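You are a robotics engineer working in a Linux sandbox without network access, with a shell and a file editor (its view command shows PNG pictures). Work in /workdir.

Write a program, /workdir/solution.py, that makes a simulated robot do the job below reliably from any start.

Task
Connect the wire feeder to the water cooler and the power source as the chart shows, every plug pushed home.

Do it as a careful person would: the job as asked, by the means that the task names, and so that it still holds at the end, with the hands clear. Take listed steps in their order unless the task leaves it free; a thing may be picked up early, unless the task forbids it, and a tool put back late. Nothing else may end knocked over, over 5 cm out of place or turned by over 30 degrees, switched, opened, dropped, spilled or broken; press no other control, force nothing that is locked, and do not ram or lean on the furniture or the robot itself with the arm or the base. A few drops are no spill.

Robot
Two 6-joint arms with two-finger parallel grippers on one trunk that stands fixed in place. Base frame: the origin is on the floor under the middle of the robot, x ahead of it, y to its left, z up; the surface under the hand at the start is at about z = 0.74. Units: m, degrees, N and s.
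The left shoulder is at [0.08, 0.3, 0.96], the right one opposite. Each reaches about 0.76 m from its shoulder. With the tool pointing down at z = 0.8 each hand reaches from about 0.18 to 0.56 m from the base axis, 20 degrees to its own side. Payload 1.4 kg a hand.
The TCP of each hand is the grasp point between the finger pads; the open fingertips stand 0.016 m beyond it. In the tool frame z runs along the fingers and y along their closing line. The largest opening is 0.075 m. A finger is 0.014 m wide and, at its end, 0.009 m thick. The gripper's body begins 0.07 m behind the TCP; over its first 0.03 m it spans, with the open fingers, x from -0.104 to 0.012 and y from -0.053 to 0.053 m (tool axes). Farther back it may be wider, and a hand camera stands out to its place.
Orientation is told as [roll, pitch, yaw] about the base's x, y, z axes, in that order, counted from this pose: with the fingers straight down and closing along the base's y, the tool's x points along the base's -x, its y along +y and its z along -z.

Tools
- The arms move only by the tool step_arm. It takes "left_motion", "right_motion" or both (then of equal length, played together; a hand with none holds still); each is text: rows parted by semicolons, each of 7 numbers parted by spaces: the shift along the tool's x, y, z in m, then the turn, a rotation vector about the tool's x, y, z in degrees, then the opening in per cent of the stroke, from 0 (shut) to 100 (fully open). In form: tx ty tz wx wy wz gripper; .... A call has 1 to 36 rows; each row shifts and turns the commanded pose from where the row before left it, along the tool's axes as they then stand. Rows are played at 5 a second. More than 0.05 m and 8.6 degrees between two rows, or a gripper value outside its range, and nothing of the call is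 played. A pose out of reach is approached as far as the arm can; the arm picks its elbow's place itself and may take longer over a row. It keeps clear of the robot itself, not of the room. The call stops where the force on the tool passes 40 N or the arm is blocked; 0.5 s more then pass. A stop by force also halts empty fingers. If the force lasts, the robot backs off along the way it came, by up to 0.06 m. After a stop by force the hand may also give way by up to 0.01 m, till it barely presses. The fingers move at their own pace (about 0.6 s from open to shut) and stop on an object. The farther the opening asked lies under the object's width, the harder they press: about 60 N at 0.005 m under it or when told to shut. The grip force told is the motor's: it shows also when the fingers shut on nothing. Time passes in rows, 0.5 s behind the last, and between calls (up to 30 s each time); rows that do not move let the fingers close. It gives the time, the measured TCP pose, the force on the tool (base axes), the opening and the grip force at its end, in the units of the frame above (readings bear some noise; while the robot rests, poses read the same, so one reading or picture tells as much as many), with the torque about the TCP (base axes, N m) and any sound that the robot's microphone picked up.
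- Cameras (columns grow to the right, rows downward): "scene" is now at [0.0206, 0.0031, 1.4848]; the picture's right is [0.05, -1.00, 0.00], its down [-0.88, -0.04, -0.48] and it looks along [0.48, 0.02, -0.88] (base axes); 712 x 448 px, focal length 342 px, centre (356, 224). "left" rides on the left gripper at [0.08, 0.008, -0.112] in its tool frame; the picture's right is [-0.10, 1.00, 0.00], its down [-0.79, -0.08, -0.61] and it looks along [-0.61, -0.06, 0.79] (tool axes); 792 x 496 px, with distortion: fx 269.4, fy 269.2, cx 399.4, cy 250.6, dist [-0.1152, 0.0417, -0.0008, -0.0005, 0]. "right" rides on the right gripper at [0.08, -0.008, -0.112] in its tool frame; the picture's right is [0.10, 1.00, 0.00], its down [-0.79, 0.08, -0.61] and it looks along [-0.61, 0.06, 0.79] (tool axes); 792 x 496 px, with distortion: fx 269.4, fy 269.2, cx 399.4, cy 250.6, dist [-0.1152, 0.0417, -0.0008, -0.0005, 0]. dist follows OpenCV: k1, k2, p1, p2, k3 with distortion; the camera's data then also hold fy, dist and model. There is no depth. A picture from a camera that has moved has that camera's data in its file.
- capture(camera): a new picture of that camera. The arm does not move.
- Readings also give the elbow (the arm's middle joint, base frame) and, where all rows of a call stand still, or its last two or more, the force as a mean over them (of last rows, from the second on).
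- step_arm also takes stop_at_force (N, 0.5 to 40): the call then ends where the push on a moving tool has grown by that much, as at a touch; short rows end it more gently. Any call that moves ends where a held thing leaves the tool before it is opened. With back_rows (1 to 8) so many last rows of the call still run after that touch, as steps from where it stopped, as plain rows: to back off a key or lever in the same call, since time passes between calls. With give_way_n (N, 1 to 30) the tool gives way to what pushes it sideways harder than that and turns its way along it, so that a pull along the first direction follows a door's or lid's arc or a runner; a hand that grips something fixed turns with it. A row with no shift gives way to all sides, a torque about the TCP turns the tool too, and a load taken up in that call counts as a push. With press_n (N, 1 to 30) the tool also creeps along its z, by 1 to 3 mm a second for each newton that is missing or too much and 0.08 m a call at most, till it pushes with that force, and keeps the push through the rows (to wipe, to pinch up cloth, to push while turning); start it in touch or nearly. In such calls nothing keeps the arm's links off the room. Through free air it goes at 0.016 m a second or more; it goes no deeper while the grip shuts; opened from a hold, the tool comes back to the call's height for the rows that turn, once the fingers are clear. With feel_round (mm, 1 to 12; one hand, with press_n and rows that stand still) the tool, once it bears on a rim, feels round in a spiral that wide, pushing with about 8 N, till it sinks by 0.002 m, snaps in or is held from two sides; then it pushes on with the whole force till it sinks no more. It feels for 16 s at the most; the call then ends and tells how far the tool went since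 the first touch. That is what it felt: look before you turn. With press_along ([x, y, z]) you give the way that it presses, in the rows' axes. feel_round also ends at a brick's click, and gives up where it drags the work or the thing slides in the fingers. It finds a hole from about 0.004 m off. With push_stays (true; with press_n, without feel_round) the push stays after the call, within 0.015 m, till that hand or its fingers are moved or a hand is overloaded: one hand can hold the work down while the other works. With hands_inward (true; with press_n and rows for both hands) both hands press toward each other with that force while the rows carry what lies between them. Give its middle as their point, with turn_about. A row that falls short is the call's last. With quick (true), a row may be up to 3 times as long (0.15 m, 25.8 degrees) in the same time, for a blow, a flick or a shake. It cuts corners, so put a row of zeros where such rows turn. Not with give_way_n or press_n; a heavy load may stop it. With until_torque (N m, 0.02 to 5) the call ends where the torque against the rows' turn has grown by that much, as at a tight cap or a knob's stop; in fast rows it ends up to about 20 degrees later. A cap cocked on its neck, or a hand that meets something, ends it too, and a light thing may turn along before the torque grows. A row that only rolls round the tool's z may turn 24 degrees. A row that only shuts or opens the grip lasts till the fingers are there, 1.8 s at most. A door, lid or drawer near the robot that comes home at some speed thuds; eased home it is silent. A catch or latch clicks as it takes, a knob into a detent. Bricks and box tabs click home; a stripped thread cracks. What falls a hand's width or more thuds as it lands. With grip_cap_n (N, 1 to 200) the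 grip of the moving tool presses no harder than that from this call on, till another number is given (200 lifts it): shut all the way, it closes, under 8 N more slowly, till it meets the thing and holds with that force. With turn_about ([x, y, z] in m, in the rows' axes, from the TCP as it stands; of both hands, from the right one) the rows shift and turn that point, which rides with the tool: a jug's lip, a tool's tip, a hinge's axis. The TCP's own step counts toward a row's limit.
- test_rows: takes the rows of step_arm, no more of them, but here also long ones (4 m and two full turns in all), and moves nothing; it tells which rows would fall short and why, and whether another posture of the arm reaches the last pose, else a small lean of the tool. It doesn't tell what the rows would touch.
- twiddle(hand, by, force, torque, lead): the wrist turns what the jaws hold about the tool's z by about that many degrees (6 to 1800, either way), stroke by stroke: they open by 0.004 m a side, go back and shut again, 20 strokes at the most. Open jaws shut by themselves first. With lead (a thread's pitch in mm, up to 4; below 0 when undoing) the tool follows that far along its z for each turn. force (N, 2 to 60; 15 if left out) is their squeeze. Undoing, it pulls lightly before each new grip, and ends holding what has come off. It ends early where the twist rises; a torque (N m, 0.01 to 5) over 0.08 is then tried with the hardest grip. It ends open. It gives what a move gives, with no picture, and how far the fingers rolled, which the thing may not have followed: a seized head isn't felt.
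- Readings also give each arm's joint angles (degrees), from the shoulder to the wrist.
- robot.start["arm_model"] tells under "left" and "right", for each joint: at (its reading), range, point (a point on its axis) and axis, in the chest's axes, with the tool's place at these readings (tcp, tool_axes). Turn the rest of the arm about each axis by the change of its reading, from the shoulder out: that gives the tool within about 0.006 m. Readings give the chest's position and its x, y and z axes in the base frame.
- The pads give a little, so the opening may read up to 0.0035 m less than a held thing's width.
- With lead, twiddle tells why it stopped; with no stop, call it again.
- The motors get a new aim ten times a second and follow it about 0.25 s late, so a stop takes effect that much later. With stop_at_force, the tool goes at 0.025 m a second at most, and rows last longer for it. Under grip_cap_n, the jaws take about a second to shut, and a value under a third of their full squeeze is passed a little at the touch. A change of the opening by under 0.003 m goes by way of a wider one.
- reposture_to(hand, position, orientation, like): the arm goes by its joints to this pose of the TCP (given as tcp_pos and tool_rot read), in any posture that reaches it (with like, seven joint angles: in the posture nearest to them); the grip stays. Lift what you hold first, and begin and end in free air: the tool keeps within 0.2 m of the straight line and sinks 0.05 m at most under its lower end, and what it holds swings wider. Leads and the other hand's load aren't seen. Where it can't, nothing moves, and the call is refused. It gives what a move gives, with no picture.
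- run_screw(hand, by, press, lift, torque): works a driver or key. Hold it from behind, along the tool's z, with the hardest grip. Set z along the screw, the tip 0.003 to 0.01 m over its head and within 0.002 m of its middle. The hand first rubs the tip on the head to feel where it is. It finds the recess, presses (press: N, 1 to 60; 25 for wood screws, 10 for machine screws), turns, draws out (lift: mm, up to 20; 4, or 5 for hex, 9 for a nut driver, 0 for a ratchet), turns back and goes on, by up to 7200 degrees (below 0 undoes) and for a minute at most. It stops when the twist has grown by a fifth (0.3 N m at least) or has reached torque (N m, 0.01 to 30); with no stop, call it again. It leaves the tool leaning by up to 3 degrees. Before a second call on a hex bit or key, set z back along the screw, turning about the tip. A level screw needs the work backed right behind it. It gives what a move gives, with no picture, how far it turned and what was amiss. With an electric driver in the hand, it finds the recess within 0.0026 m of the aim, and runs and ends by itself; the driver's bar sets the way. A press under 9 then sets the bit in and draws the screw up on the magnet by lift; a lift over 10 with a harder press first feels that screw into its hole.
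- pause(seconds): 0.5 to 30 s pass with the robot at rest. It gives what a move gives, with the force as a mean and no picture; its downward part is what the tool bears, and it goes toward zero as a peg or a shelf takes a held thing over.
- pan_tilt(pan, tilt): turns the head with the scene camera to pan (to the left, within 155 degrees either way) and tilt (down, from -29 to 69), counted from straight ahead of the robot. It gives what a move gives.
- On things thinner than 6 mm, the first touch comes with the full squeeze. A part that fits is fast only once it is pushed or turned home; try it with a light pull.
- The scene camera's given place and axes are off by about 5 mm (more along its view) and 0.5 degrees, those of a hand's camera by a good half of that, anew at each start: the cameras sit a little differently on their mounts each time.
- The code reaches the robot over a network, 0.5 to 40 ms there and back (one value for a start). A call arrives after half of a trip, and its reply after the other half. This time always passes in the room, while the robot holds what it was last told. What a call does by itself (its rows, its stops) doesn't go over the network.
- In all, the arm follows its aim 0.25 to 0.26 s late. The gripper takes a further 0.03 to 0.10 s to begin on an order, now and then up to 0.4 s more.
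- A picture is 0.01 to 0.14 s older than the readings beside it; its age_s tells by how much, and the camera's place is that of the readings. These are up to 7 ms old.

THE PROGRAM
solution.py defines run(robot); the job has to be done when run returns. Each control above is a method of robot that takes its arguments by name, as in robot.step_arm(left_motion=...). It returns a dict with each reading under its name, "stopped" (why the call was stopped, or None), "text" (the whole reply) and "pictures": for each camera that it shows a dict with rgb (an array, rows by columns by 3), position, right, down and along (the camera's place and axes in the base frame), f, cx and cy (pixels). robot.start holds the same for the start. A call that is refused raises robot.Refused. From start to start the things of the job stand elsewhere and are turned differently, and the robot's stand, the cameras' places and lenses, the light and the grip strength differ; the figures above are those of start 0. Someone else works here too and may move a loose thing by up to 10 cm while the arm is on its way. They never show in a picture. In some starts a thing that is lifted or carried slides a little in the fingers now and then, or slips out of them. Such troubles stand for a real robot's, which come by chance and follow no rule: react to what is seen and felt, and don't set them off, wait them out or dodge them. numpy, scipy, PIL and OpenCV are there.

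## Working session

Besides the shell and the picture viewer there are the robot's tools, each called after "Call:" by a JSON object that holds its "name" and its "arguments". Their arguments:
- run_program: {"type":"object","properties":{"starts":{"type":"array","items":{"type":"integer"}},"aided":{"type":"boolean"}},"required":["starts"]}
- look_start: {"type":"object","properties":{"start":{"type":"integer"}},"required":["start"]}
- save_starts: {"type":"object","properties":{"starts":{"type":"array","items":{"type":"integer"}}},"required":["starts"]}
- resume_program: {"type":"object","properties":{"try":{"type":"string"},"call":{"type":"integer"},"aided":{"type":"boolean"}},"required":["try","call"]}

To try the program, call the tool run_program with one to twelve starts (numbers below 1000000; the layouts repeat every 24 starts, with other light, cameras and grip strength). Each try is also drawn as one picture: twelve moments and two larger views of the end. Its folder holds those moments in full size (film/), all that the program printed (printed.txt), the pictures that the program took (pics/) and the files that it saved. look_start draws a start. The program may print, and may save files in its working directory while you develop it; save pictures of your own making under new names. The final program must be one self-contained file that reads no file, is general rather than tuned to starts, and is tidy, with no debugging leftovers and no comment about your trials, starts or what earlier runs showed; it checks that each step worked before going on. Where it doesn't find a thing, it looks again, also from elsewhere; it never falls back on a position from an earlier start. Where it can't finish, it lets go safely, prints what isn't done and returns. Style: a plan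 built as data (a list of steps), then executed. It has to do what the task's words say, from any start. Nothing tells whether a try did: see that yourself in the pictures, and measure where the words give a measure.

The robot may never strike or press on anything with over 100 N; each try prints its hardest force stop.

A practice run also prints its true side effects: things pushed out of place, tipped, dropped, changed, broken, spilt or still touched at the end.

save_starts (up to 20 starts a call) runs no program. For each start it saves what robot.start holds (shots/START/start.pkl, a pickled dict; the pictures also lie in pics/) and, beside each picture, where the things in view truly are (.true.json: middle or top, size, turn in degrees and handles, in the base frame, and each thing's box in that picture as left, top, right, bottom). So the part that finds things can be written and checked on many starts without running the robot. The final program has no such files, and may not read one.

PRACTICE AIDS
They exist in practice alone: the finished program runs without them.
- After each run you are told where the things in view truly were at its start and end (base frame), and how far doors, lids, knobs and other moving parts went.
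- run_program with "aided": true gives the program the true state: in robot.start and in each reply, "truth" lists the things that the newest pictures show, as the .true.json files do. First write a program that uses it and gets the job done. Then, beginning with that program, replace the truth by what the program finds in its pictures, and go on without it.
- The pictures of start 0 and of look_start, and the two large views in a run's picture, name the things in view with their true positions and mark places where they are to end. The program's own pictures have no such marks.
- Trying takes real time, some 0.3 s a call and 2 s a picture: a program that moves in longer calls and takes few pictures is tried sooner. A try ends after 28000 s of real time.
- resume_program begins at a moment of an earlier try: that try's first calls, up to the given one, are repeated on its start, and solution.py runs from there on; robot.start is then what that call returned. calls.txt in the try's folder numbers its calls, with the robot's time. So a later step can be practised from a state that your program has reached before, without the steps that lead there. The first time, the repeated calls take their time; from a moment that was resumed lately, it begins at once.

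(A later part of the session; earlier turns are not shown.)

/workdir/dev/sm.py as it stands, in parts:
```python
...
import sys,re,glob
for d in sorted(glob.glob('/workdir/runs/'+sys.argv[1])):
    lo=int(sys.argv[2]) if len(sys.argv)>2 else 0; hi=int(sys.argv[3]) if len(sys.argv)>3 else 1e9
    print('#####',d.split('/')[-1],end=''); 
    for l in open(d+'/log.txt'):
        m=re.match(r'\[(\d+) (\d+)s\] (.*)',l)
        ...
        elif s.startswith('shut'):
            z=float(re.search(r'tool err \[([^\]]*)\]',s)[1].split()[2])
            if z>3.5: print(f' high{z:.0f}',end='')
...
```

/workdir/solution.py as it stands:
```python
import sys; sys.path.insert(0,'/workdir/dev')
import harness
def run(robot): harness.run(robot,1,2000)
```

```bash
cd /workdir; cat > dev/pu.py <<'E'
"""all pushes: pu.py run"""
import sys,re,glob
for d in sorted(glob.glob('/workdir/runs/'+sys.argv[1])):
    L=open(d+'/log.txt').read().split('\n'); name=''
    for i,l in enumerate(L):
        if '] == ' in l: w=l.split(); name=w[3]+'/'+w[4][0]
        if '] shut' in l: sh=re.search(r'tool err \[([^\]]*)\]',l)[1].split()
        if '] push roll' in l:
            res='?'; tips=''
            for m in L[i+1:i+8]:
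                if 'snap' in m: res='ok'
                if '!!' in m and res=='?': res=m.split(': ')[-1][-22:]
                if 'tips' in m: tips=m; break
            T=[tuple(map(float,t.replace('N','').split())) for t in re.findall(r'\(([^)]*)\)',tips)]
            if len(sys.argv)>2 and res=='ok' and len(T)<int(sys.argv[2]): continue
            print(d.split('start')[1],l.split()[0][1:],name,'r'+l.split()[4],'hi',sh[2],l[l.find('T('):].replace('tilt ',''),res,len(T),'end',T[-2] if len(T)>1 else '')
E
python3 dev/pu.py '019*'
```

```text
1 38 blue/f r0 hi 2.6 T(2 0.8 0.0) 90 ok 17 end (16.2, 1.2, 5.2, 11.0)
1 76 blue/c r0 hi 2.6 T(-1 1.3 0.2) 90 ok 20 end (16.5, 0.3, 2.7, 11.0)
1 121 red/f r0 hi 8. T(2 1.3 0.5) 93 ok 21 end (16.9, 2.5, 2.2, 13.0)
1 154 red/c r0 hi 4.1 T(3 1.0 1.8) 94 ok 25 end (14.7, 1.9, 3.8, 21.0)
1 201 green/f r5 hi 3.5 T(1 0.2 -1.3) 91 id not find the socket 26 end (-4.5, -1.2, 4.0, -0.0)
1 243 green/f r0 hi 1.4 T(2 0.4 -0.9) 93 lug did not click home 31 end (2.4, -0.2, 10.1, 24.0)
1 303 green/f r0 hi 2.7 T(-2 1.2 -0.3) 96 lug did not click home 20 end (6.6, -2.4, 6.8, 22.0)
1 388 green/p r-45 hi 1. T(4 -0.4 -0.6) 92 ok 17 end (14.5, 3.3, 1.4, 25.0)
1 437 grey/f r0 hi 8.1 T(1 0.5 -0.6) 90 ok 23 end (16.9, -0.7, 4.1, 17.0)
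1 472 grey/p r-5 hi 2.5 T(-1 -0.2 0.7) 90 ok 20 end (19.3, 0.4, 5.9, 22.0)
10 53 blue/f r-45 hi 5.1 T(1 -1.2 -2.4) 88 id not find the socket 24 end (-0.7, -1.5, -1.0, 2.0)
10 93 blue/f r-45 hi 7.5 T(-2 -1.0 -1.2) 89 ok 16 end (20.1, 3.6, 5.0, 19.0)
10 169 blue/c r0 hi 0.3 T(0 0.6 -1.5) 91 ok 17 end (18.6, 2.7, 7.9, 30.0)
10 211 red/f r0 hi 7.2 T(3 -0.3 6.2) 84 id not find the socket 35 end (-3.2, 0.8, 3.7, 5.0)
10 262 red/f r0 hi 8.2 T(0 0.3 7.7) 94 id not find the socket 24 end (-1.3, -1.3, 0.8, 2.0)
10 315 red/f r0 hi 0.9 T(0 -0.2 -0.8) 89 ok 17 end (17.5, 3.5, 2.8, 19.0)
10 344 red/c r0 hi 1. T(1 1.1 0.3) 93 ok 19 end (18.3, 2.7, 4.7, 28.0)
10 388 green/f r5 hi 6.4 T(3 1.1 -2.4) 94 ok 14 end (14.5, -1.6, 8.4, 14.0)
10 423 green/p r0 hi 1.8 T(1 0.9 -0.8) 90 ok 18 end (16.9, -2.0, 8.3, 29.0)
10 466 grey/f r0 hi 2.6 T(-1 0.3 0.2) 90 ok 16 end (13.9, -0.5, 4.6, 18.0)
10 494 grey/p r-5 hi 2.2 T(-1 0.2 0.5) 90 ok 20 end (13.8, 0.0, 5.1, 10.0)
10 539 black/f r15 hi 1.7 T(1 0.7 -0.2) 89 lug did not click home 20 end (5.0, -3.8, 5.3, -26.0)
2 31 blue/f r0 hi 2.7 T(2 0.6 -0.7) 91 ok 22 end (17.2, 5.2, 5.3, 15.0)
2 65 blue/c r-50 hi 1.2 T(1 -0.6 -1.6) 89 id not find the socket 24 end (-0.6, -1.4, -0.6, 7.0)
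2 105 blue/c r0 hi 0.7 T(-1 0.3 -1.2) 90 ok 15 end (15.5, 2.0, 6.1, 13.0)
2 145 red/f r0 hi 1.6 T(0 1.5 -0.5) 93 ok 16 end (19.3, 5.7, 2.6, 16.0)
2 173 red/c r0 hi 2.3 T(0 0.3 -1.7) 91 ok 17 end (18.3, 3.1, 7.1, 19.0)
2 246 green/f r0 hi 14.5 T(14 1.0 17.6) 127 id not find the socket 32 end (-7.8, -2.1, -4.9, 12.0)
2 326 green/p r0 hi 2.7 T(2 -0.4 0.4) 90 ok 15 end (15.0, -0.5, 5.2, 13.0)
2 366 grey/f r0 hi 10.4 T(0 -0.5 0.6) 90 ok 23 end (15.0, -1.9, 5.5, 12.0)
2 401 grey/p r-5 hi 3.6 T(-1 -0.6 -1.8) 89 ok 19 end (17.8, 1.1, 4.3, 20.0)
2 452 black/f r45 hi 5.8 T(4 -0.8 -2.7) 89 ok 17 end (20.0, -6.9, 5.8, 19.0)
22 31 blue/f r5 hi 8.3 T(7 1.9 -0.1) 97 lug did not click home 36 end (-1.3, 7.2, -6.1, 1.0)
22 96 blue/f r5 hi 9.9 T(14 1.9 6.4) 116 s now the measured one 2 end (-14.6, 9.4, 0.5, 1.0)
22 111 blue/f r10 hi 2. T(3 0.3 -1.4) 91 ok 14 end (15.5, 2.4, 5.6, 13.0)
22 159 blue/c r-50 hi 1.2 T(3 -0.7 -2.3) 91 ok 14 end (11.9, 1.7, 3.0, 19.0)
22 201 red/f r0 hi 2.1 T(2 -0.1 7.2) 89 id not find the socket 45 end (-1.7, -1.5, 2.5, -0.0)
22 262 red/f r0 hi 1.9 T(1 0.4 -1.0) 91 ok 17 end (17.0, 2.8, 5.3, 15.0)
22 368 green/f r5 hi 1.8 T(-1 -0.2 1.5) 86 ok 17 end (20.7, -6.6, 4.6, 23.0)
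22 420 green/p r0 hi 3.1 T(5 -0.7 -0.6) 91 ok 15 end (18.6, 3.9, 3.6, 13.0)
3 31 blue/f r-40 hi 2. T(1 -1.7 -0.8) 91 ok 19 end (17.6, 5.7, 3.7, 20.0)
3 62 blue/c r-45 hi 5.5 T(2 0.2 -2.1) 89 ok 13 end (12.9, 4.9, 4.2, 15.0)
3 100 red/f r0 hi 8.7 T(3 -1.6 -0.2) 92 id not find the socket 31 end (0.3, 2.7, 1.0, 9.0)
3 147 red/f r0 hi 7.3 T(1 -0.2 -0.2) 92 ok 13 end (16.2, 3.2, 2.1, 14.0)
3 172 red/c r0 hi 1.9 T(3 -1.6 -0.0) 91 ok 15 end (13.3, 2.8, 4.7, 14.0)
3 251 green/f r5 hi 2.9 T(6 -0.7 1.7) 91 ok 17 end (14.0, 3.2, 4.6, 22.0)
3 400 grey/f r0 hi 7.6 T(-1 -0.4 0.2) 91 ok 21 end (16.5, -2.9, 3.4, 11.0)
3 478 grey/p r-5 hi 1.7 T(1 -0.9 0.7) 92 ok 22 end (15.3, -2.5, 1.2, 18.0)
3 525 black/f r45 hi 1.3 T(-1 -0.4 -0.3) 89 ok 19 end (26.0, -6.1, 5.3, 22.0)
5 71 blue/f r0 hi 3.1 T(4 0.2 0.5) 90 ok 17 end (16.5, 4.3, 4.6, 21.0)
5 100 blue/c r0 hi 2.7 T(1 0.3 -0.5) 90 ok 15 end (17.6, 3.5, 6.7, 17.0)
5 149 red/f r0 hi 8.1 T(21 1.2 17.0) 102 s now the measured one 18 end (-7.8, 1.8, 1.1, 9.0)
5 193 red/f r0 hi 7.2 T(2 -0.1 1.4) 95 id not find the socket 25 end (0.1, -3.3, 4.1, 2.0)
5 336 green/f r0 hi 7.9 T(4 0.7 2.4) 105 id not find the socket 31 end (0.3, -2.6, -0.6, 10.0)
5 398 green/f r0 hi 7.8 T(4 0.7 1.8) 98 id not find the socket 23 end (-2.3, -2.0, -2.0, 4.0)
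5 476 green/p r10 hi 2.4 T(4 0.4 0.7) 92 ok 19 end (9.5, -0.8, 2.9, 9.0)
5 512 green/p r10 hi 2.3 T(4 0.5 0.6) 91 ok 15 end (16.4, -0.9, 3.0, 15.0)
7 18 blue/f r0 hi 1.1 T(-0 -0.6 1.3) 93 id not find the socket 43 end (1.6, 1.6, 3.3, 8.0)
7 103 blue/f r-45 hi 1.5 T(0 -1.0 -0.5) 91 ok 15 end (17.1, 4.5, 3.0, 14.0)
7 130 blue/c r-50 hi 0.5 T(0 -0.0 -0.4) 90 ok 13 end (14.1, 2.3, 3.6, 13.0)
7 175 red/f r0 hi 1.1 T(-1 0.6 -0.8) 89 ok 15 end (17.3, 1.3, 4.4, 18.0)
7 202 red/c r0 hi 0.9 T(0 1.0 -1.1) 90 ok 17 end (17.4, 0.6, 7.1, 15.0)
7 310 green/p r-45 hi 3.7 T(0 -1.1 2.1) 102 id not find the socket 27 end (2.3, -1.3, -2.4, 4.0)
7 354 green/p r-45 hi 1.8 T(5 -0.1 0.5) 89 ok 16 end (12.0, -0.3, 2.3, 14.0)
7 382 grey/f r0 hi 2. T(1 1.3 5.3) 82 lug did not click home 36 end (2.8, -0.4, -0.4, -5.0)
7 434 grey/f r0 hi 1.6 T(-1 0.5 -0.4) 90 ok 28 end (15.6, -1.0, 4.4, 16.0)
7 496 grey/p r-5 hi 1.5 T(2 0.9 -0.2) 90 ok 22 end (13.8, -1.7, 5.8, 11.0)
7 543 black/f r10 hi 1.4 T(3 -0.8 5.5) 89 id not find the socket 26 end (-1.6, -5.3, -0.3, 0.0)
9 18 blue/f r-40 hi 1.4 T(1 -0.3 1.7) 91 ok 14 end (16.7, 4.3, 1.4, 22.0)
9 44 blue/c r0 hi 1.3 T(-2 1.0 -1.6) 90 ok 14 end (16.6, -0.4, 6.2, 14.0)
9 83 red/f r0 hi 2.4 T(1 1.8 -0.4) 90 ok 15 end (17.1, 2.9, 3.6, 18.0)
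9 123 red/c r0 hi 4.7 T(3 0.9 2.1) 90 ok 20 end (14.7, 1.8, 5.9, 24.0)
9 173 green/f r5 hi 2.4 T(2 1.8 -0.5) 89 ok 17 end (16.6, -3.5, 5.2, 18.0)
9 212 green/p r0 hi 6.7 T(5 1.0 -0.8) 86 id not find the socket 21 end (-5.9, -0.4, 1.1, 4.0)
9 249 green/p r0 hi 7.1 T(14 1.9 -1.8) 86 id not find the socket 23 end (-13.3, -3.0, 1.5, 3.0)
9 288 green/p r0 hi 6.9 T(9 1.6 -0.6) 87 id not find the socket 22 end (-9.6, -1.6, -2.3, 4.0)
9 326 green/p r0 hi 6.9 T(7 0.8 -0.7) 89 ok 22 end (9.2, -3.8, 5.0, 8.0)
9 373 grey/f r0 hi 11.2 T(-2 1.1 -1.4) 90 ok 21 end (15.7, -1.8, 3.1, 16.0)
9 406 grey/p r-5 hi 1.2 T(1 0.9 0.9) 94 ok 23 end (13.3, -2.9, 1.6, 14.0)
9 454 black/f r45 hi 4.1 T(2 1.3 -1.4) 91 lug did not click home 21 end (9.2, -5.9, 0.8, -22.0)
```

```bash
cd /workdir; t(){ awk -v n="[$2 " 'index($0,n)==1 && /push roll/{f=1} f&&/tips/{print; exit}' runs/019_start$1/log.txt | sed 's/.*tips//'; echo; }; t 10 53; t 2 65; t 7 18; t 3 100; t 10 539; t 9 454; t 2 452; t 3 525; t 2 31; t 10 169; t 7 434
```

```text
 (-13.8 6.6 -7.0 1N)(-14.1 4.7 -5.7 2N)(-13.8 5.5 -4.3 0N)(-1.5 6.5 0.5 3N)(-1.1 4.9 -1.1 4N)(-0.9 3.3 -3.4 8N)(-0.5 1.8 -5.3 8N)(-0.8 0.5 -3.1 3N)(-0.8 -0.4 0.6 1N)(-0.7 0.1 0.7 3N)(-0.5 0.6 1.0 2N)(-0.9 -0.0 0.7 6N)(-0.7 -1.6 -0.8 5N)(-0.6 0.5 0.2 2N)(-0.6 -0.8 0.2 5N)(-0.8 -0.8 2.2 2N)(-0.8 0.1 1.7 2N)(-0.5 -0.0 0.9 5N)(-0.5 1.0 1.1 4N)(-0.5 0.8 -0.2 5N)(-0.6 0.1 -0.2 7N)(-0.5 -1.2 -1.1 4N)(-0.7 -1.5 -1.0 2N)(-6.2 1.1 2.1 -2N)

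 (-14.9 3.9 -6.9 1N)(-13.7 5.7 -4.9 1N)(-13.6 5.0 -6.1 1N)(-1.9 7.2 -2.5 2N)(-1.7 5.6 -3.9 4N)(-0.9 3.9 -6.4 7N)(-0.4 2.3 -8.6 7N)(-0.8 0.0 -6.1 3N)(-0.9 -0.4 2.3 3N)(-1.0 -0.9 1.4 6N)(-0.9 0.5 1.3 3N)(-0.5 -0.1 0.1 6N)(-0.6 0.2 -0.2 6N)(-0.9 -2.6 -1.2 7N)(-0.5 2.2 -0.5 4N)(-0.9 1.0 -0.8 6N)(-0.6 2.3 0.2 3N)(-0.5 2.8 1.4 1N)(-1.1 -1.3 0.4 7N)(-1.0 -1.8 -1.6 6N)(-0.6 0.6 2.9 3N)(-1.0 -1.9 2.5 5N)(-0.6 -1.4 -0.6 7N)(-5.6 1.1 -0.2 1N)

 (-13.4 9.5 0.9 1N)(-14.2 8.2 0.0 -1N)(-0.6 5.6 7.4 1N)(-0.2 6.8 4.6 5N)(0.3 7.0 1.2 5N)(0.7 6.8 -1.6 8N)(-0.1 2.8 -1.0 4N)(-0.2 0.3 0.1 3N)(0.2 -1.8 1.1 1N)(0.7 -0.3 2.7 2N)(1.5 -0.3 3.1 8N)(1.6 -0.1 3.2 8N)(0.5 -0.4 2.4 6N)(1.1 0.1 2.7 3N)(1.5 0.2 3.0 6N)(0.9 0.2 2.3 2N)(1.4 0.4 3.0 7N)(0.7 0.7 2.2 -1N)(1.3 0.9 2.6 7N)(0.6 1.8 1.3 2N)(1.3 2.1 1.7 7N)(0.7 1.6 1.0 6N)(1.4 1.7 1.4 9N)(1.5 1.9 1.5 8N)(0.7 1.5 1.7 1N)(1.7 1.8 2.5 3N)(1.6 1.9 2.0 10N)(0.5 1.5 1.2 2N)(1.5 1.7 1.9 8N)(1.8 2.1 2.1 8N)(0.6 1.3 1.1 4N)(1.8 1.8 1.2 10N)(1.8 1.8 1.0 4N)(0.8 -0.8 0.9 2N)(1.9 0.2 1.4 5N)(2.2 0.9 1.5 5N)(0.7 1.3 3.0 2N)(1.4 1.6 3.3 7N)(1.3 1.6 3.3 6N)(0.8 1.5 3.0 1N)(1.6 1.5 3.6 4N)(1.6 1.6 3.3 8N)(-4.4 2.2 3.0 -1N)

 (-14.6 7.3 1.0 -0N)(-14.2 8.2 0.3 -0N)(-2.6 7.6 3.9 5N)(-2.2 8.1 1.9 5N)(-1.6 7.1 -1.9 7N)(-1.3 3.8 -3.2 7N)(-2.1 1.5 -0.6 4N)(-2.2 -1.6 1.6 4N)(-1.9 -1.1 1.9 3N)(-1.9 -1.3 1.0 2N)(-1.5 -1.1 1.1 4N)(-1.0 -1.1 1.0 7N)(-1.8 -1.3 0.1 2N)(-1.7 0.5 -0.2 2N)(-1.4 1.1 1.5 2N)(-0.7 1.7 2.2 6N)(-1.7 1.3 2.0 2N)(-1.7 1.2 2.6 2N)(-1.7 0.6 3.9 3N)(-1.1 1.0 2.5 3N)(-0.4 1.2 2.0 8N)(-0.8 0.6 0.2 3N)(-0.0 1.1 0.5 5N)(0.1 1.3 0.1 6N)(-1.1 1.2 0.2 1N)(-0.1 2.1 0.6 7N)(0.2 2.4 0.6 8N)(-1.0 1.8 1.7 1N)(0.2 2.3 1.4 9N)(0.3 2.7 1.0 9N)(-4.2 4.6 3.0 -2N)

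 (-18.5 7.8 -3.1 4N)(-15.9 7.8 0.5 0N)(-14.4 8.0 1.4 4N)(-1.6 8.5 9.4 7N)(-1.6 8.8 4.8 6N)(-1.3 9.1 3.1 11N)(-0.7 9.6 0.2 14N)(-1.0 7.0 0.8 4N)(-0.9 0.8 0.8 4N)(-1.0 0.4 0.4 6N)(0.7 -2.2 1.5 4N)(5.2 -2.3 3.2 7N)(9.6 -3.3 5.3 7N)(14.2 -3.7 6.9 17N)(16.7 -3.8 7.0 23N)(19.5 -4.3 7.3 23N)(12.6 -3.5 6.5 -10N)(10.3 -3.2 7.9 -22N)(5.0 -3.8 5.3 -26N)(1.6 -3.2 4.3 -22N)

 (-19.5 6.6 -2.0 5N)(-16.7 7.0 3.4 3N)(-14.1 6.3 6.2 2N)(-1.5 3.1 10.8 3N)(-1.5 4.4 9.3 9N)(-1.0 5.6 6.9 9N)(-0.8 8.1 3.5 13N)(-1.1 6.2 3.3 7N)(-0.8 0.6 1.5 8N)(-0.9 0.6 1.2 9N)(-0.8 0.3 0.0 7N)(-0.8 -2.8 -0.4 6N)(1.0 -4.3 1.3 3N)(4.6 -5.3 1.8 1N)(7.6 -5.7 2.6 8N)(11.7 -6.2 3.4 9N)(15.8 -6.7 3.6 15N)(19.8 -7.2 4.8 20N)(13.7 -6.2 2.5 -15N)(9.2 -5.9 0.8 -22N)(-16.6 -1.7 -17.9 0N)

 (-19.1 8.7 3.1 3N)(-13.9 5.7 4.4 3N)(-3.8 3.8 8.3 8N)(-3.5 6.4 5.5 8N)(-3.2 7.3 4.4 12N)(-2.8 6.2 3.0 10N)(-2.9 1.9 2.1 8N)(-2.8 0.4 0.9 8N)(-2.8 -1.2 -0.1 8N)(-2.8 0.1 -0.9 11N)(-2.9 -1.5 -0.0 4N)(0.0 -4.7 3.3 3N)(4.9 -6.1 4.3 9N)(10.4 -7.2 5.6 10N)(13.9 -6.3 4.8 19N)(20.0 -6.9 5.8 19N)(16.8 -5.2 2.6 6N)

 (-18.5 6.5 0.9 3N)(-13.7 7.3 6.4 1N)(-13.4 5.9 6.7 1N)(-0.9 2.5 12.5 3N)(1.1 3.0 11.6 5N)(1.9 4.9 8.7 9N)(2.1 6.3 7.0 9N)(2.4 7.6 5.4 12N)(1.9 5.4 4.1 4N)(2.3 1.0 1.8 6N)(2.2 0.9 1.4 7N)(2.0 -0.8 -0.7 6N)(4.1 -3.0 1.7 3N)(7.1 -3.5 2.4 4N)(10.3 -3.9 2.6 5N)(14.9 -4.6 3.7 5N)(19.7 -5.4 4.2 13N)(26.0 -6.1 5.3 22N)(21.5 -3.7 1.7 5N)

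 (-14.7 7.1 0.2 1N)(-14.6 7.7 -0.3 -0N)(-13.4 7.5 0.8 2N)(-1.1 8.1 3.5 5N)(-0.7 8.3 2.3 4N)(-0.2 8.5 0.2 4N)(0.1 8.7 -2.0 8N)(-0.5 6.9 -3.9 5N)(-0.4 -1.5 1.4 3N)(-0.3 -1.1 0.5 4N)(-0.1 -0.9 0.2 0N)(0.2 -0.4 0.0 3N)(1.0 0.1 0.2 8N)(1.1 0.1 0.1 9N)(-0.1 0.5 0.4 3N)(-0.2 0.5 0.0 3N)(1.2 2.4 1.8 -1N)(4.6 3.7 2.2 6N)(8.8 4.1 3.8 6N)(12.2 5.2 4.0 16N)(17.2 5.2 5.3 15N)(13.2 2.9 2.8 -1N)

 (-15.0 8.9 -1.1 2N)(-13.7 7.1 0.4 1N)(-13.2 8.2 0.7 1N)(-1.4 7.4 7.4 1N)(-1.0 7.5 4.4 5N)(-0.8 7.8 2.5 6N)(-0.5 7.8 -0.7 8N)(-0.8 1.1 0.2 7N)(-0.7 -0.1 0.5 4N)(1.1 -1.3 2.9 -1N)(3.3 0.2 3.6 2N)(4.3 0.9 3.5 6N)(6.2 0.9 4.8 2N)(10.8 1.7 6.6 3N)(15.0 1.9 7.1 17N)(18.6 2.7 7.9 30N)(12.5 0.1 4.2 2N)

 (-15.1 7.8 0.8 2N)(-13.1 6.9 -0.4 1N)(-13.3 7.5 -0.1 2N)(-0.5 9.6 5.4 3N)(-0.0 10.1 3.3 4N)(0.3 9.9 1.3 2N)(0.8 9.9 -1.3 8N)(1.1 4.9 -2.1 3N)(0.8 0.2 -0.3 1N)(2.1 -0.3 0.9 -1N)(3.8 -0.5 1.6 4N)(4.3 -0.6 1.6 5N)(2.7 0.5 1.5 -2N)(3.8 -0.1 1.8 5N)(4.2 -0.5 2.2 4N)(3.4 0.2 2.2 -2N)(4.5 -0.6 2.6 5N)(4.6 -0.8 2.5 5N)(3.5 0.3 2.0 -1N)(4.6 -0.3 2.4 5N)(4.8 -0.3 2.5 6N)(3.7 0.3 2.2 -0N)(4.8 -0.1 2.4 2N)(5.8 -0.1 2.1 6N)(8.0 -0.3 2.9 10N)(10.9 -0.7 3.3 15N)(15.6 -1.0 4.4 16N)(11.7 0.2 1.9 -1N)
```

```bash
cd /workdir; cat src/p3_calib.py
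```

```text
# ------------------------------------------------------------------------------ machines and calibration


def panel_edges(design):
    """The dark-to-bright edges on a front panel, as pairs of points in the panel's frame."""
    def circle(u, v, radius, count):
        angle = 2 * np.pi * (np.arange(count)[:, None] + [0, 0.01]) / count
        return on_panel(np.stack([u + radius * np.cos(angle), v + radius * np.sin(angle)], -1))

    def line(*corners):
        return outline(on_panel(corners), 8 * MM)

    across, low, high = design.screws
    edges = [circle(u, v, RING_RADIUS / MM, 24) for u, v in design.sockets.values()]
    edges += [circle(u, v, 3.3, 8) for u in (-across, across) for v in (low, high)]
    edges += [line((a, c), (b, c), (b, d), (a, d), (a, c)) for a, b, c, d in design.prints]
    a, b, c, _ = design.band
    edges.append(line((a, c), (b, c)))
    if design.paint:
        edges.append(line((a, c), (b, c), (b, -39), (a, -39), (a, c))[round((b - a) / 8):])
    return np.vstack(edges)


def panel_probes(design, from_above):
    """Points on a machine, in its panel's frame, by the look that they have."""
    probes = {look: [] for look in ("blue", "red", "green", "ink", "paper")}
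    for colour, place in design.sockets.items():
        if colour != "grey":
            probes[colour if colour != "black" else "ink"] += list(on_panel(place + grid((-9, 9), (-9, 9))))
    a, b, c, d = design.band
    probes["ink"] += list(on_panel(grid(np.linspace(a + 6, b - 6, 6), [c + 3, d - 3])))
    probes["paper"] += list(on_panel(grid(np.linspace(a + 15, b - 15, 5), [-29])))
    probes["paper"] += list(on_panel(grid([a + 8, b - 8], [30, 70])))
    if from_above and design.paint:
        half = design.width / 2 - 0.02
        probes[design.paint] += list(grid((0.02, 0.08, 0.14), (-half, half), [design.top - SOCKET_ROW]))
    return {look: np.array(points) for look, points in probes.items() if points}


EDGES = {name: panel_edges(design) for name, design in MACHINES.items()}


def machine_match(view, name, evidence, panels):
    """How much the picture looks like a machine with its panel at these poses in the camera's frame."""
    total = 0
    for look, points in panel_probes(MACHINES[name], view.camera == "scene").items():
        uv, inside = view.pixels(panels.points(points))
        total = total + (sample(evidence[look], uv) * inside).sum(-1)
    return total


class Calibration:
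    """A Kalman filter for the machines' places and for the errors of the cameras and the joints.

    An arm's errors are those of its six joints, and that of its hand's place in the first posture.
    """

    SLOTS = {"cooler": slice(0, 3), "feeder": slice(3, 6), "power": slice(6, 9), "scene": slice(9, 15),
             "left": slice(15, 24), "right": slice(24, 33)}
    MACHINE_SPREAD = [0.02, 0.02, 5 * DEG]
    SCENE_SPREAD = [0.004, 0.004, 0.008, 0.6 * DEG, 0.6 * DEG, 0.6 * DEG]
    ARM_SAG = [0, 0.5 * DEG, 0.7 * DEG, 0, 0, 0, 0.001, 0, -0.002]
    ARM_SPREAD = [0.5 * DEG, 0.5 * DEG, 0.6 * DEG, 3 * DEG, 2 * DEG, 3.5 * DEG, 0.003, 0.003, 0.003]
    ARM_TILT = spin(1, -0.9 * DEG)
    PICTURE_SPREAD = [0.0012] * 3 + [0.35 * DEG] * 3
    MOUNT_SPREAD = np.array([0.003, 0.003, 0.005, 0.2 * DEG, 0.2 * DEG, 0.2 * DEG])

    def __init__(self, first_tools, mounts):
        self.first_tool = dict(first_tools)
        self.first_joints = {side: backward(side, tool) for side, tool in first_tools.items()}
        self.told_mount, self.mount = dict(mounts), dict(mounts)
        self.state = np.r_[np.zeros(15), self.ARM_SAG * 2]
        self.covariance = np.diag(np.square(self.MACHINE_SPREAD * 3 + self.SCENE_SPREAD + self.ARM_SPREAD * 2))

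    def panel(self, name, state=None):
        x, y, heading = (self.state if state is None else state)[self.SLOTS[name]]
        return level(x, y, SOCKET_ROW, heading)

    def socket(self, name, colour):
        """The socket's mouth; x points into it."""
        return self.panel(name) @ Pose(on_panel(MACHINES[name].sockets[colour]), np.eye(3))

    def stand(self, side, state=None):
        """The frame in which an arm's model holds."""
        error = (self.state if state is None else state)[self.SLOTS[side]]
        hand = forward(side, self.first_joints[side] + error[:6]).at
        return Pose(self.first_tool[side].at + error[6:] - self.ARM_TILT @ hand, self.ARM_TILT)

    def true_joints(self, side, read, state=None):
        return backward(side, read) + (self.state if state is None else state)[self.SLOTS[side]][:6]

    def read_joints(self, side, q):
        return q - self.state[self.SLOTS[side]][:6]

    def tool(self, side, q, state=None):
        return self.stand(side, state) @ forward(side, q)

    def joints(self, side, tool):
        return backward(side, self.stand(side).inverse() @ tool)

    def true_tool(self, side, read, state=None):
        return self.tool(side, self.true_joints(side, read, state), state)

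    def read_tool(self, side, tool):
        return forward(side, self.read_joints(side, self.joints(side, tool)))

    def balls(self, side, q, opening):
        centres, radii = arm_balls(side, q, opening)
        return self.stand(side).points(centres), radii

    def camera(self, view, state=None):
        side = view.camera
        if side == "scene":
            return view.read.nudged((self.state if state is None else state)[self.SLOTS[side]])
        return self.true_tool(side, view.read @ self.told_mount[side].inverse(), state) @ self.mount[side]

    def fit_mount(self, view, opening):
        """Finds where a hand's camera really sits from the outline of its open fingers."""
        finger = outline(FINGER_OUTLINE + [0, opening / 2, 0], 3.5 * MM)
        edges = np.vstack([finger[:, ::-1], finger * [1, -1, 1]])
        told = self.told_mount[view.camera]

        def edges_at(x):
            mount = told.nudged(x)
            return (edges - mount.at) @ mount.axes

        fits = [fit_edges(view, edges_at, np.diag(self.MOUNT_SPREAD ** -2), np.r_[x, y, 0, 0, 0, 0], (8, 6, 4, 3, 2))
                for x, y in grid((-0.002, 0.002), (-0.002, 0.002))]
        x, _, matched, _ = max(fits, key=lambda fit: fit[2])
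        if matched > 0.6 * len(edges):
            self.mount[view.camera] = told.nudged(x)
        return matched > 0.6 * len(edges)

    def find_machines(self, view):
        """Looks anew, in the head camera's picture, for each machine that is not where it is thought to be."""
        evidence = view.evidence(view.robot, 0.2)
        into_camera = view.pose.inverse()
        shares = []
        for name, way in (("feeder", 0), ("cooler", 1), ("power", -1)):
            def panel_at(x):
                return into_camera @ level(x[..., 0], x[..., 1], SOCKET_ROW, x[..., 2])

            def score(x):
                return machine_match(view, name, evidence, panel_at(x))

            def fitted(place):
                x, _, matched, _ = fit_edges(view, lambda x: panel_at(place + x).points(EDGES[name]),
                                             np.diag(np.power(self.MACHINE_SPREAD, -2)), np.zeros(3), (4, 3, 2, 2), view.robot)
                return matched / len(EDGES[name]), place + x

            slot = self.SLOTS[name]
            share = fitted(self.state[slot])[0]
            if share < 0.6:
                starts = self.places_beside_feeder(name, way) if way else grid(
                    np.arange(0.2, 0.75, 0.012), np.arange(-0.55, 0.55, 0.015), np.arange(-60, 61, 8) * DEG)
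                best = starts[np.argsort(-score(starts))[:60]]
                guesses = [climb(score, some, [0.008, 0.008, 3 * DEG])[0] for some in (best, *best[::12])]
                better, place = max(map(fitted, guesses), key=lambda fit: fit[0])
                if better > 1.2 * share:
                    share, self.state[slot] = better, place
                    self.covariance[slot], self.covariance[:, slot] = 0, 0
                    self.covariance[slot, slot] = np.diag(np.square(self.MACHINE_SPREAD))
            shares.append(share)
        return shares

    def places_beside_feeder(self, name, way):
        feeder = self.panel("feeder")
        apart = (MACHINES["feeder"].width + MACHINES[name].width) / 2
        near = grid(np.arange(-0.12, 0.12, 0.008), way * (apart + np.arange(0, 0.18, 0.008)), np.arange(-24, 25, 4) * DEG)
        return np.column_stack([feeder.points(near * [1, 1, 0])[:, :2], near[:, 2] + feeder.heading])

    def update(self, view, hidden, wide=False):
        """Fits the panels in a picture. On success the picture's pose and the calibration are corrected."""
        spread = np.array(self.PICTURE_SPREAD) * (0.3 if view.camera == "scene" else 3 if wide else 1)
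        prior = np.diag(np.r_[np.zeros(33), spread ** 2])
        prior[:33, :33] = self.covariance
        view.pose = self.camera(view)
        shown = {}
        for name, edges in EDGES.items():
            panel = self.panel(name)
            facing = unit(panel.points(edges[:, 0]) - view.pose.at) @ panel.ahead > 0.2
            shown[name] = edges[facing & (view.project(panel.points(edges[:, 0]))[1] | wide)]
        if sum(len(edges) for edges in shown.values()) < 40:
            return False

        def camera_at(x):
            return self.camera(view, self.state + x[:33]).nudged(x[33:])

        def edges_at(x):
            back = camera_at(x).inverse()
            return np.vstack([(back @ self.panel(name, self.state + x[:33])).points(edges)
                              for name, edges in shown.items()])

        start = self.rough_fit(view, camera_at, prior) if wide else np.zeros(39)
        spans = (4, 3, 3, 2, 2) if view.camera == "scene" else (10, 8, 6, 4, 3, 2, 2)
        x, information, matched, visible = fit_edges(view, edges_at, np.linalg.inv(prior), start, spans, hidden)
        if matched < max(30, 0.4 * visible) or x @ np.linalg.solve(prior, x) > 60:
            return False
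        view.pose = camera_at(x)
        self.state = self.state + x[:33]
        self.covariance = np.linalg.inv(information)[:33, :33] + np.diag([0.0003 ** 2] * 33)
        return True

    def rough_fit(self, view, camera_at, prior):
        """A first guess for update from the panels' colours, while the joints' errors are still unknown."""
        back = view.pose.inverse()
        changes = [back @ camera_at(1e-5 * e) for e in np.eye(39)]
        slope = np.array([np.r_[change.at, turn_vector(change.axes)] for change in changes]).T / 1e-5
        root = np.linalg.cholesky(slope @ prior @ slope.T)
        evidence = view.evidence(view.robot, 0.2)

        def score(x):
            cameras = view.pose.nudged(x @ root.T).inverse()
            return (sum(machine_match(view, name, evidence, cameras @ self.panel(name)) for name in MACHINES)
                    - 0.3 * (x ** 2).sum(1))

        best, _ = climb(score, 1.3 * RANDOM.normal(size=(3000, 6)), 0.35, rounds=9, brood=40)
        return prior @ slope.T @ np.linalg.solve(root.T, best)

    def boxes(self, seated):
        """The machines with their handles and knobs, and the plugs that sit in them."""
        boxes = []
        for colour, name in seated:
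            lead = LEADS[colour]
            boxes.append(Box(self.socket(name, colour), (lead.pin - lead.length, -lead.radius, -lead.radius),
                             (0, lead.radius, lead.radius)))
        for name, design in MACHINES.items():
            panel, half, top = self.panel(name), design.width / 2, design.top - SOCKET_ROW
            boxes.append(Box(panel, (0, -half, -0.1), (design.depth, half, top)))
            boxes.append(Box(panel, (0.04, -0.015, top), (design.depth - 0.04, 0.015, top + 0.045)))
            for knob in on_panel(design.knobs) if design.knobs else ():
                boxes.append(Box(panel, knob - [0.022, 0.017, 0.017], knob + [0, 0.017, 0.017]))
        return boxes
```

```bash
cd /workdir; sed -n '/def push_home/,/def back_away\|def let_go/p' old/src5/p7_job.py; cat > dev/en.py <<'E'
import sys,re,glob,numpy as np
rows=[]
for d in sorted(glob.glob('/workdir/runs/'+sys.argv[1])):
    L=open(d+'/log.txt').read().split('\n'); name=''
    for i,l in enumerate(L):
        if '] == ' in l: w=l.split(); name=w[3]+'/'+w[4][0]
        if '] hold' in l: side=l.split()[3]
        if '] push roll' in l:
            res='?'; tips=''
            for m in L[i+1:i+8]:
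                if 'snap' in m: res='ok'
                if 'tips' in m: tips=m; break
            T=np.array([tuple(map(float,t.replace('N','').split())) for t in re.findall(r'\(([^)]*)\)',tips)])
            if res!='ok': continue
            k=len(T)-2
            while T[k-1,0]>T[-2,0]-13.5-(6 if 'black' in name else 0) and T[k-1,0]<T[k,0] and k>1: k-=1
            t=re.search(r'T\(([^)]*)\) tilt (\d+)',l)
            rows.append((side,name,int(l.split()[4]),T[k,:3],t[1] if t else '',t[2] if t else '',d.split('start')[1]))
for r in sorted(rows,key=lambda r:r[:3]): print(*r)
E
python3 dev/en.py '019*'
```

```text
    def push_home(self, side, lead, mouth, held):
        """Feels for the socket with the plug's tip and pushes the plug in till it clicks."""
        frame = level(*mouth.at, mouth.heading)
        deeper = np.array([0.002, 0, 0])

        def tool_at(place):
            return mouth.moved(frame.axes @ place) @ held.inverse()

        def press(place, force):
            """Aims the tip at a place in the socket's frame, bearing on with a force. Returns where it gets to."""
            self.body.play(side, [self.loaded(side, tool_at(place + wind_up), held.at, force * mouth.ahead) @ lag], pace=0.15)
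            return (frame.inverse() @ self.tool(side) @ held).at

        self.settle(side, tool_at([-0.006, 0, 0]))
        lag, wind_up = self.body.read[side].inverse() @ self.body.aim[side], np.zeros(3)
        spots = MM * grid([0], np.arange(-7, 7.1, 0.5), np.arange(-7, 9.1, 0.5))
        chance = np.exp(-0.5 * np.square((spots - 0.0005 * UP) / 0.0022).sum(1))
        face = 0.0015
        for _ in range(FEELS):
            aim = spots[np.argmax(chance)] + [face, 0, 0] + deeper
            tip = touched = press(aim, TOUCH)
            wind_up += (aim - tip) * [0, 1, 1]
            last = face = min(face, tip[0])
            while last + 0.0007 < tip[0] < face + 0.005:
                last, tip = tip[0], press(tip + deeper, NUDGE)
            if tip[0] >= face + 0.005:
                break
            near = np.square(spots - tip)[:, 1:].sum(1)
            chance *= 1 - 0.9 * np.exp(-near / 0.0015 ** 2)
            if touched[0] > face + 0.0007:
                chance *= 0.1 + np.exp(-near / 0.0025 ** 2)
        else:
            press(tip - 3 * deeper, 0)
            raise Setback("the plug did not find the socket")
        entry = tip
        for force in PUSHES:
            if "snap" not in self.body.heard:
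                tip = press([tip[0], *entry[1:]] + deeper, force)
        if "snap" in self.body.heard:
            press(tip, 0)
            return
        for pull in (4, 10, 16, 22):
            if tip[0] > face:
                tip = press(tip - 3 * deeper, -pull)
        raise Setback("the plug did not click home")

    def let_go(self):
L blue/c -50 [0.7 1.  2.2] 3 -0.7 -2.3 91 22
L blue/c -50 [0.9 1.2 2.7] 0 -0.0 -0.4 90 7
L blue/c -45 [0.9 1.4 3. ] 2 0.2 -2.1 89 3
L blue/c 0 [ 3.2 -0.3  0.3] -1 1.3 0.2 90 1
L blue/c 0 [6.2 0.9 4.8] 0 0.6 -1.5 91 10
L blue/c 0 [2.9 1.2 3.8] -1 0.3 -1.2 90 2
L blue/c 0 [6.  2.2 4.2] 1 0.3 -0.5 90 5
L blue/c 0 [ 3.6 -0.1  3.4] -2 1.0 -1.6 90 9
L blue/f -45 [7.4 2.1 2.5] -2 -1.0 -1.2 89 10
L blue/f -45 [4.7 2.4 1. ] 0 -1.0 -0.5 91 7
L blue/f -40 [5.1 3.8 1.1] 1 -1.7 -0.8 91 3
L blue/f -40 [ 3.3  2.5 -1. ] 1 -0.3 1.7 91 9
L blue/f 0 [2.9 1.  2.2] 2 0.8 0.0 90 1
L blue/f 0 [4.6 3.7 2.2] 2 0.6 -0.7 91 2
L blue/f 0 [6.2 2.5 2.4] 4 0.2 0.5 90 5
L blue/f 10 [2.9 1.1 2.8] 3 0.3 -1.4 91 22
L green/f 5 [3.5 0.7 2.6] 6 -0.7 1.7 91 3
L green/p 0 [6.3 1.  2.6] 5 -0.7 -0.6 91 22
L red/c 0 [ 2.1  2.1 -1.6] 3 1.0 1.8 94 1
L red/c 0 [7.4 2.4 2.2] 1 1.1 0.3 93 10
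L red/c 0 [5.  1.5 3.5] 0 0.3 -1.7 91 2
L red/c 0 [1.9 1.1 1.8] 3 -1.6 -0.0 91 3
L red/c 0 [4.5 0.2 2.9] 0 1.0 -1.1 90 7
L red/c 0 [5.1 1.7 4.5] 3 0.9 2.1 90 9
L red/f 0 [ 3.7  1.7 -0.7] 2 1.3 0.5 93 1
L red/f 0 [8.3 1.6 1. ] 0 -0.2 -0.8 89 10
L red/f 0 [9.1 3.  0.3] 0 1.5 -0.5 93 2
L red/f 0 [5.  1.7 3.1] 1 0.4 -1.0 91 22
L red/f 0 [ 3.9  1.3 -0.4] 1 -0.2 -0.2 92 3
L red/f 0 [ 4.1 -1.   2.1] -1 0.6 -0.8 89 7
L red/f 0 [3.9 1.2 1.5] 1 1.8 -0.4 90 9
R black/f 45 [ 4.9 -6.1  4.3] 4 -0.8 -2.7 89 2
R black/f 45 [ 7.1 -3.5  2.4] -1 -0.4 -0.3 89 3
R green/f 5 [ 2.1 -1.   5.2] 3 1.1 -2.4 94 10
R green/f 5 [10.3 -3.6  2.8] -1 -0.2 1.5 86 22
R green/f 5 [ 4.7 -2.3  2.7] 2 1.8 -0.5 89 9
R green/p -45 [ 1.1  2.  -0.3] 4 -0.4 -0.6 92 1
R green/p -45 [-0.6  0.6  0.8] 5 -0.1 0.5 89 7
R green/p 0 [ 4.7 -0.2  4.8] 1 0.9 -0.8 90 10
R green/p 0 [ 2.7 -1.   1.9] 2 -0.4 0.4 90 2
R green/p 0 [-3.4 -3.1  1.7] 7 0.8 -0.7 89 9
R green/p 10 [ 0.2 -0.2 -0.4] 4 0.4 0.7 92 5
R green/p 10 [ 3.6 -0.4  0.2] 4 0.5 0.6 91 5
R grey/f 0 [4.8 0.7 2. ] 1 0.5 -0.6 90 1
R grey/f 0 [1.8 0.  1.1] -1 0.3 0.2 90 10
R grey/f 0 [ 1.8 -1.8  1.2] 0 -0.5 0.6 90 2
R grey/f 0 [5.6 0.3 1. ] -1 -0.4 0.2 91 3
R grey/f 0 [3.7 0.3 2.2] -1 0.5 -0.4 90 7
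R grey/f 0 [4.8 0.7 0.9] -2 1.1 -1.4 90 9
R grey/p -5 [6. 0. 1.] -1 -0.2 0.7 90 1
R grey/p -5 [ 0.8 -2.4  1.3] -1 0.2 0.5 90 10
R grey/p -5 [ 6.4 -0.2  3.2] -1 -0.6 -1.8 89 2
R grey/p -5 [ 2.8 -1.3 -1.5] 1 -0.9 0.7 92 3
R grey/p -5 [ 0.8 -2.4  0.2] 2 0.9 -0.2 90 7
R grey/p -5 [ 0.1 -1.7 -2. ] 1 0.9 0.9 94 9
```

```bash
cd /workdir; cat dev/st.py; python3 dev/st.py '019*' | cut -c1-200
```

```text
import sys,pickle,glob; sys.path.insert(0,'/workdir/dev')
import numpy as np
np.set_printoptions(precision=3,suppress=True,linewidth=200)
for d in sorted(glob.glob('runs/'+sys.argv[1])):
    L=pickle.load(open(d+'/log.pkl','rb'))
    for i,(n,name,kw,r) in enumerate(L):
        if r.get('stopped'):
            side='left' if 'left_motion' in kw else 'right'
            prev=[x for x in L[:i] if 'time_s' in x[3]][-1][3]
            rows=np.array([[float(v) for v in row.split()] for row in kw[side+'_motion'].split(';')])
            print(d[5:],n,side,r['stopped'][8:14],len(rows),'from',np.array(prev[side+'_tcp_pos']),'to',np.array(r[side+'_tcp_pos']),'F',np.array(r[side+'_contact_force']),'T',np.array(r[side+'_ft_torque']),r['stopped'][60:66],r['stopped'][110:170] if 'back' in r['stopped'] else '')
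019_start1 14 left in row 5 from [0.403 0.35  0.771] to [0.413 0.352 0.759] F [-2.1 -0.4  4.3] T [0.01 0.08 0.06] ts lim 
019_start1 64 left in row 2 from [0.286 0.447 0.75 ] to [0.287 0.448 0.75 ] F [-0.7 -2.3  2.2] T [ 0.04 -0.02  0.01] ts lim 
019_start1 190 right in row 21 from [0.358 0.048 0.794] to [0.367 0.044 0.917] F [-3.4 -1.8 -0.2] T [ 0.01 -0.05 -0.05]  the c 
019_start1 357 right in row 5 from [ 0.445 -0.352  0.755] to [ 0.455 -0.353  0.742] F [-2.1  1.7  1. ] T [-0.05 -0.01 -0.07] its li 
019_start1 364 right in row 5 from [ 0.444 -0.352  0.755] to [ 0.455 -0.353  0.742] F [-3.8  0.9  3.8] T [ 0.   -0.01 -0.06] its li 
019_start1 413 right in row 5 from [ 0.255 -0.302  0.779] to [ 0.247 -0.301  0.768] F [0.8 0.6 2.7] T [-0.01  0.02 -0.02] its li 
019_start10 588 right in row 6 from [ 0.219 -0.02   0.774] to [ 0.224 -0.015  0.752] F [ 0.9 -1.2  2.2] T [ 0.03 -0.15 -0.05] its li 
019_start2 216 right in row 6 from [ 0.423 -0.053  0.771] to [ 0.419 -0.051  0.763] F [-15.9  -8.5  11.5] T [ 0.61 -1.13  0.02] its li 
019_start2 222 right in row 5 from [ 0.397 -0.065  0.798] to [ 0.41  -0.066  0.788] F [-13.3  -9.1  10.2] T [ 0.62 -0.95  0.05] its li 
019_start2 441 right in row 5 from [ 0.273 -0.15   0.774] to [ 0.272 -0.148  0.762] F [ 1.5 -2.9  3.1] T [-0.01 -0.21 -0.08] its li 
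019_start2 524 right in row 15 from [ 0.325 -0.336  0.817] to [ 0.312 -0.339  0.9  ] F [0.9 0.  1.2] T [-0.04  0.02 -0.06]  the c 
019_start2 533 right in row 13 from [ 0.337 -0.233  0.817] to [ 0.344 -0.233  0.825] F [  5.3   0.7 -16.6] T [-0.14  0.46 -0.09] its li 
019_start2 534 right in row 4 from [ 0.344 -0.233  0.825] to [ 0.348 -0.233  0.832] F [ 10.2   1.4 -25.5] T [-0.1   0.55 -0.06] its li 
019_start22 99 left in row 3 from [0.424 0.162 0.818] to [0.436 0.159 0.824] F [-0.3 -0.6  2.1] T [ 0.01  0.05 -0.02] the co 
019_start22 181 left in row 5 from [0.245 0.2   0.78 ] to [0.244 0.201 0.777] F [ 2.1 -2.4  5.6] T [ 0.   -0.08 -0.06] ts lim 
019_start22 189 left in row 2 from [0.224 0.251 0.769] to [0.217 0.262 0.778] F [ 0.6 -1.   4. ] T [-0.09  0.02 -0.02] ts lim 
019_start22 290 right in row 18 from [0.349 0.114 0.819] to [0.35  0.114 0.844] F [  9.8   3.  -12.9] T [0.05 0.86 0.08] its li 
019_start22 291 right in row 6 from [0.35  0.114 0.844] to [0.346 0.109 0.851] F [  8.5   4.6 -12.5] T [ 0.12  0.67 -0.01] its li 
019_start22 328 left in row 7 from [0.392 0.148 0.791] to [0.394 0.15  0.786] F [-7.8 -3.  19.3] T [-0.17 -0.29 -0.17] ts lim 
019_start22 344 left in row 6 from [0.407 0.179 0.784] to [0.412 0.177 0.771] F [-5.8  0.3  1.9] T [-0.24 -0.18 -0.25] ts lim 
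019_start22 409 right in row 17 from [ 0.262 -0.288  0.807] to [ 0.262 -0.288  0.808] F [ 0.7  0.2 -0.1] T [0.05 0.01 0.  ]  the c 
019_start3 307 right in row 6 from [ 0.253 -0.315  0.779] to [ 0.254 -0.328  0.767] F [-0.1  1.3  4.5] T [-0.04  0.14  0.01] its li 
019_start3 314 right in row 6 from [ 0.253 -0.318  0.78 ] to [ 0.253 -0.328  0.766] F [0.8 2.1 4. ] T [-0.09  0.12 -0.01] its li 
019_start3 359 right in row 19 from [0.275 0.012 0.818] to [ 0.375 -0.31   0.897] F [-0.8  0.8  0. ] T [-0.02 -0.06  0.01] ; the  
019_start3 431 right in row 3 from [ 0.251 -0.458  0.771] to [ 0.255 -0.443  0.783] F [ 0.6 -0.5  1.9] T [ 0.08  0.03 -0.03]  the c 
019_start3 438 right in row 5 from [ 0.245 -0.385  0.781] to [ 0.234 -0.384  0.771] F [ 0.8 -1.4  3.4] T [-0.04  0.08  0.04] its li 
019_start3 467 right in row 5 from [ 0.253 -0.409  0.782] to [ 0.255 -0.413  0.762] F [ 1.6  0.9 -1.4] T [ 0.01  0.03 -0.03] its li 
019_start5 27 left in row 5 from [ 0.448 -0.042  0.786] to [ 0.457 -0.046  0.774] F [-1.3  1.2  4.8] T [ 0.09  0.25 -0.08] ts lim 
019_start5 34 left in row 5 from [ 0.445 -0.041  0.784] to [ 0.453 -0.043  0.774] F [-3.2  1.9  5.3] T [ 0.08  0.17 -0.02] ts lim 
019_start5 168 left in row 7 from [ 0.461 -0.016  0.895] to [ 0.467 -0.009  0.894] F [ 0.3 -0.4  0.6] T [ 0.04  0.02 -0.04] ts lim 
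019_start5 181 left in row 2 from [0.25  0.319 0.757] to [0.248 0.318 0.757] F [-0.9 -1.4  1. ] T [ 0.02 -0.02 -0.01] ts lim 
019_start5 496 right in row 4 from [ 0.479 -0.261  0.8  ] to [ 0.477 -0.261  0.797] F [0.4 1.9 0.2] T [-0.04  0.09  0.  ] its li 
019_start7 152 left in row 2 from [0.393 0.302 0.763] to [0.398 0.298 0.771] F [ 1.2  3.3 14.3] T [ 0.12  0.02 -0.02] the co 
019_start9 201 right in row 10 from [ 0.306 -0.294  0.815] to [ 0.306 -0.294  0.816] F [0.8 0.4 0.6] T [-0.01  0.04  0.03]  the c 
```

```bash
cd /workdir; cp -r src old/src6; cat src/p2_view.py | sed -n 1,189p | grep -n "def \|^class \|^[A-Z_]* =" ; sed -n '/def classify/,/def enlarged\|^def /p' src/p2_view.py | head -70; grep "end red\|end green" runs/019_start1/log.txt; cat dev/build.py; grep -l "stop_at_force" -r old dev/*.py | head
```

```text
4:FINGER_PIECES = MM * np.array([
7:GRIPPER_PIECES = MM * np.array([grid((-60, 8), (-46, 46), (-86, -66)), grid((-75, -14), (-32, 32), (-170, -84))])
8:FINGER_OUTLINE = MM * np.array([(-38.5, 0, -32), (-7, 0, 13.8), (6, 0, 14.6), (6, 2.7, 14.6), (7, 6.9, -13.6),
10:RANDOM = np.random.default_rng(0)
13:def sample(image, uv):
21:def ramp(value, low, high):
25:def smooth(image, reach):
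30:def fill_hull(mask, uv, value=1):
35:class View:
38:    def __init__(self, camera, picture):
51:    def pixels(self, local):
61:    def project(self, points):
64:    def rays_at(self, uv):
69:    def rays(self, step):
73:    def enlarged(self, small):
76:    def mark_hand(self, mount, opening):
82:    def mark_balls(self, centres, radii):
88:    def mark_trunk(self):
92:    def classify(self):
127:    def evidence(self, hidden, doubt):
132:def climb(score, starts, spread, rounds=7, keep=12, brood=25):
143:def outline(corners, step):
153:def edge_normals(view, edges):
160:def fit_edges(view, edges_at, information, x, spans, hidden=None):
177:        def misfit(at):
    def classify(self):
        """For each look a map from 0 to 1, judged against the colour of the wooden bench."""
        logs = np.log(cv2.GaussianBlur(self.rgb, (0, 0), 0.6) + 10)
        tint = np.dstack([logs[..., 0] - logs[..., 1], logs[..., 2] - logs[..., 1], logs[..., 1]])
        rays = self.rays(4)
        ground = self.pose.at + rays * ((TABLE - self.pose.at[2]) / np.minimum(rays[..., 2:], -1e-3))
        near = (np.hypot(ground[..., 0] - 0.3, ground[..., 1]) < 0.55) & (self.robot[2::4, 2::4] == 0)
        bench = tint[2::4, 2::4][near if near.sum() > 200 else self.robot[2::4, 2::4] == 0]
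        wood = np.array([0.17, -0.28, 5.0])
        for width in (0.15, 0.1, 0.06):
            close = np.hypot(*(bench - wood)[:, :2].T) < width
            if close.sum() > 20:
                wood = np.median(bench[close], 0)
        red, blue, bright = np.moveaxis(tint - wood.astype(np.float32), -1, 0)
        woody = ramp(np.hypot(red, blue), 0.17, 0.08)
        reach = self.focal[0] * (0.025 if self.camera == "scene" else 0.06)
        bright = bright - smooth(bright * woody ** 4, reach) / (smooth(woody ** 4, reach) + 0.01)
        speck = cv2.getStructuringElement(cv2.MORPH_ELLIPSE, (5, 5))
        bluish = ramp(blue - 0.5 * red, 0.38, 0.72) * ramp(red, -0.1, -0.25)
        colourless = ramp(np.hypot(red + 0.1, blue - 0.15), 0.3, 0.2) * ramp(cv2.dilate(bluish, speck), 0.7, 0.3)
        neutral = colourless * ramp(blue - red - 0.25 * np.minimum(bright + 0.2, 0), 0.07, 0.22)
        dark = cv2.morphologyEx(ramp(bright, -0.05, -0.3) * neutral, cv2.MORPH_CLOSE, speck)
        self.looks = {
            "red": ramp(red, 0.2, 0.6) * ramp(blue, -0.45, -0.2),
            "green": ramp(red + 0.5 * blue, -0.2, -0.55) * ramp(red, -0.2, -0.45) * ramp(blue, 0.2, 0.0),
            "blue": bluish,
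            "brass": ramp(blue, -0.08, -0.3) * ramp(np.abs(red), 0.45, 0.25),
            "light": neutral * (1 - dark),
            "dark": neutral * dark,
            "neutral": neutral,
            "wood": woody * ramp(bright, -0.9, -0.55),
        }
        contrast = self.shade - smooth(self.shade, reach)
        self.looks.update(paper=ramp(contrast, -0.05, 0.2), ink=ramp(contrast, -0.05, -0.4))

    def evidence(self, hidden, doubt):
        """For each look, a map that is positive where a pixel has it and 0 where it is hidden."""
        return {look: np.where(hidden, np.float32(0), share - doubt) for look, share in self.looks.items()}


def climb(score, starts, spread, rounds=7, keep=12, brood=25):
[549 932s] end red feeder True [-6.6 -1.1 -3. ]
[549 932s] end red cooler True [-1.1  0.8 -1. ]
[549 932s] end green feeder False [ -19.  -214.9   -1. ]
[549 932s] end green power True [ 1.3  0.6 -1. ]
import glob,sys
src=''.join(open(f).read() for f in sorted(glob.glob('/workdir/src/p*.py'))).rstrip('\n')+'\n'
open('/workdir/dev/sol.py','w').write(src)
if 'final' in sys.argv: open('/workdir/solution.py','w').write(src)
```

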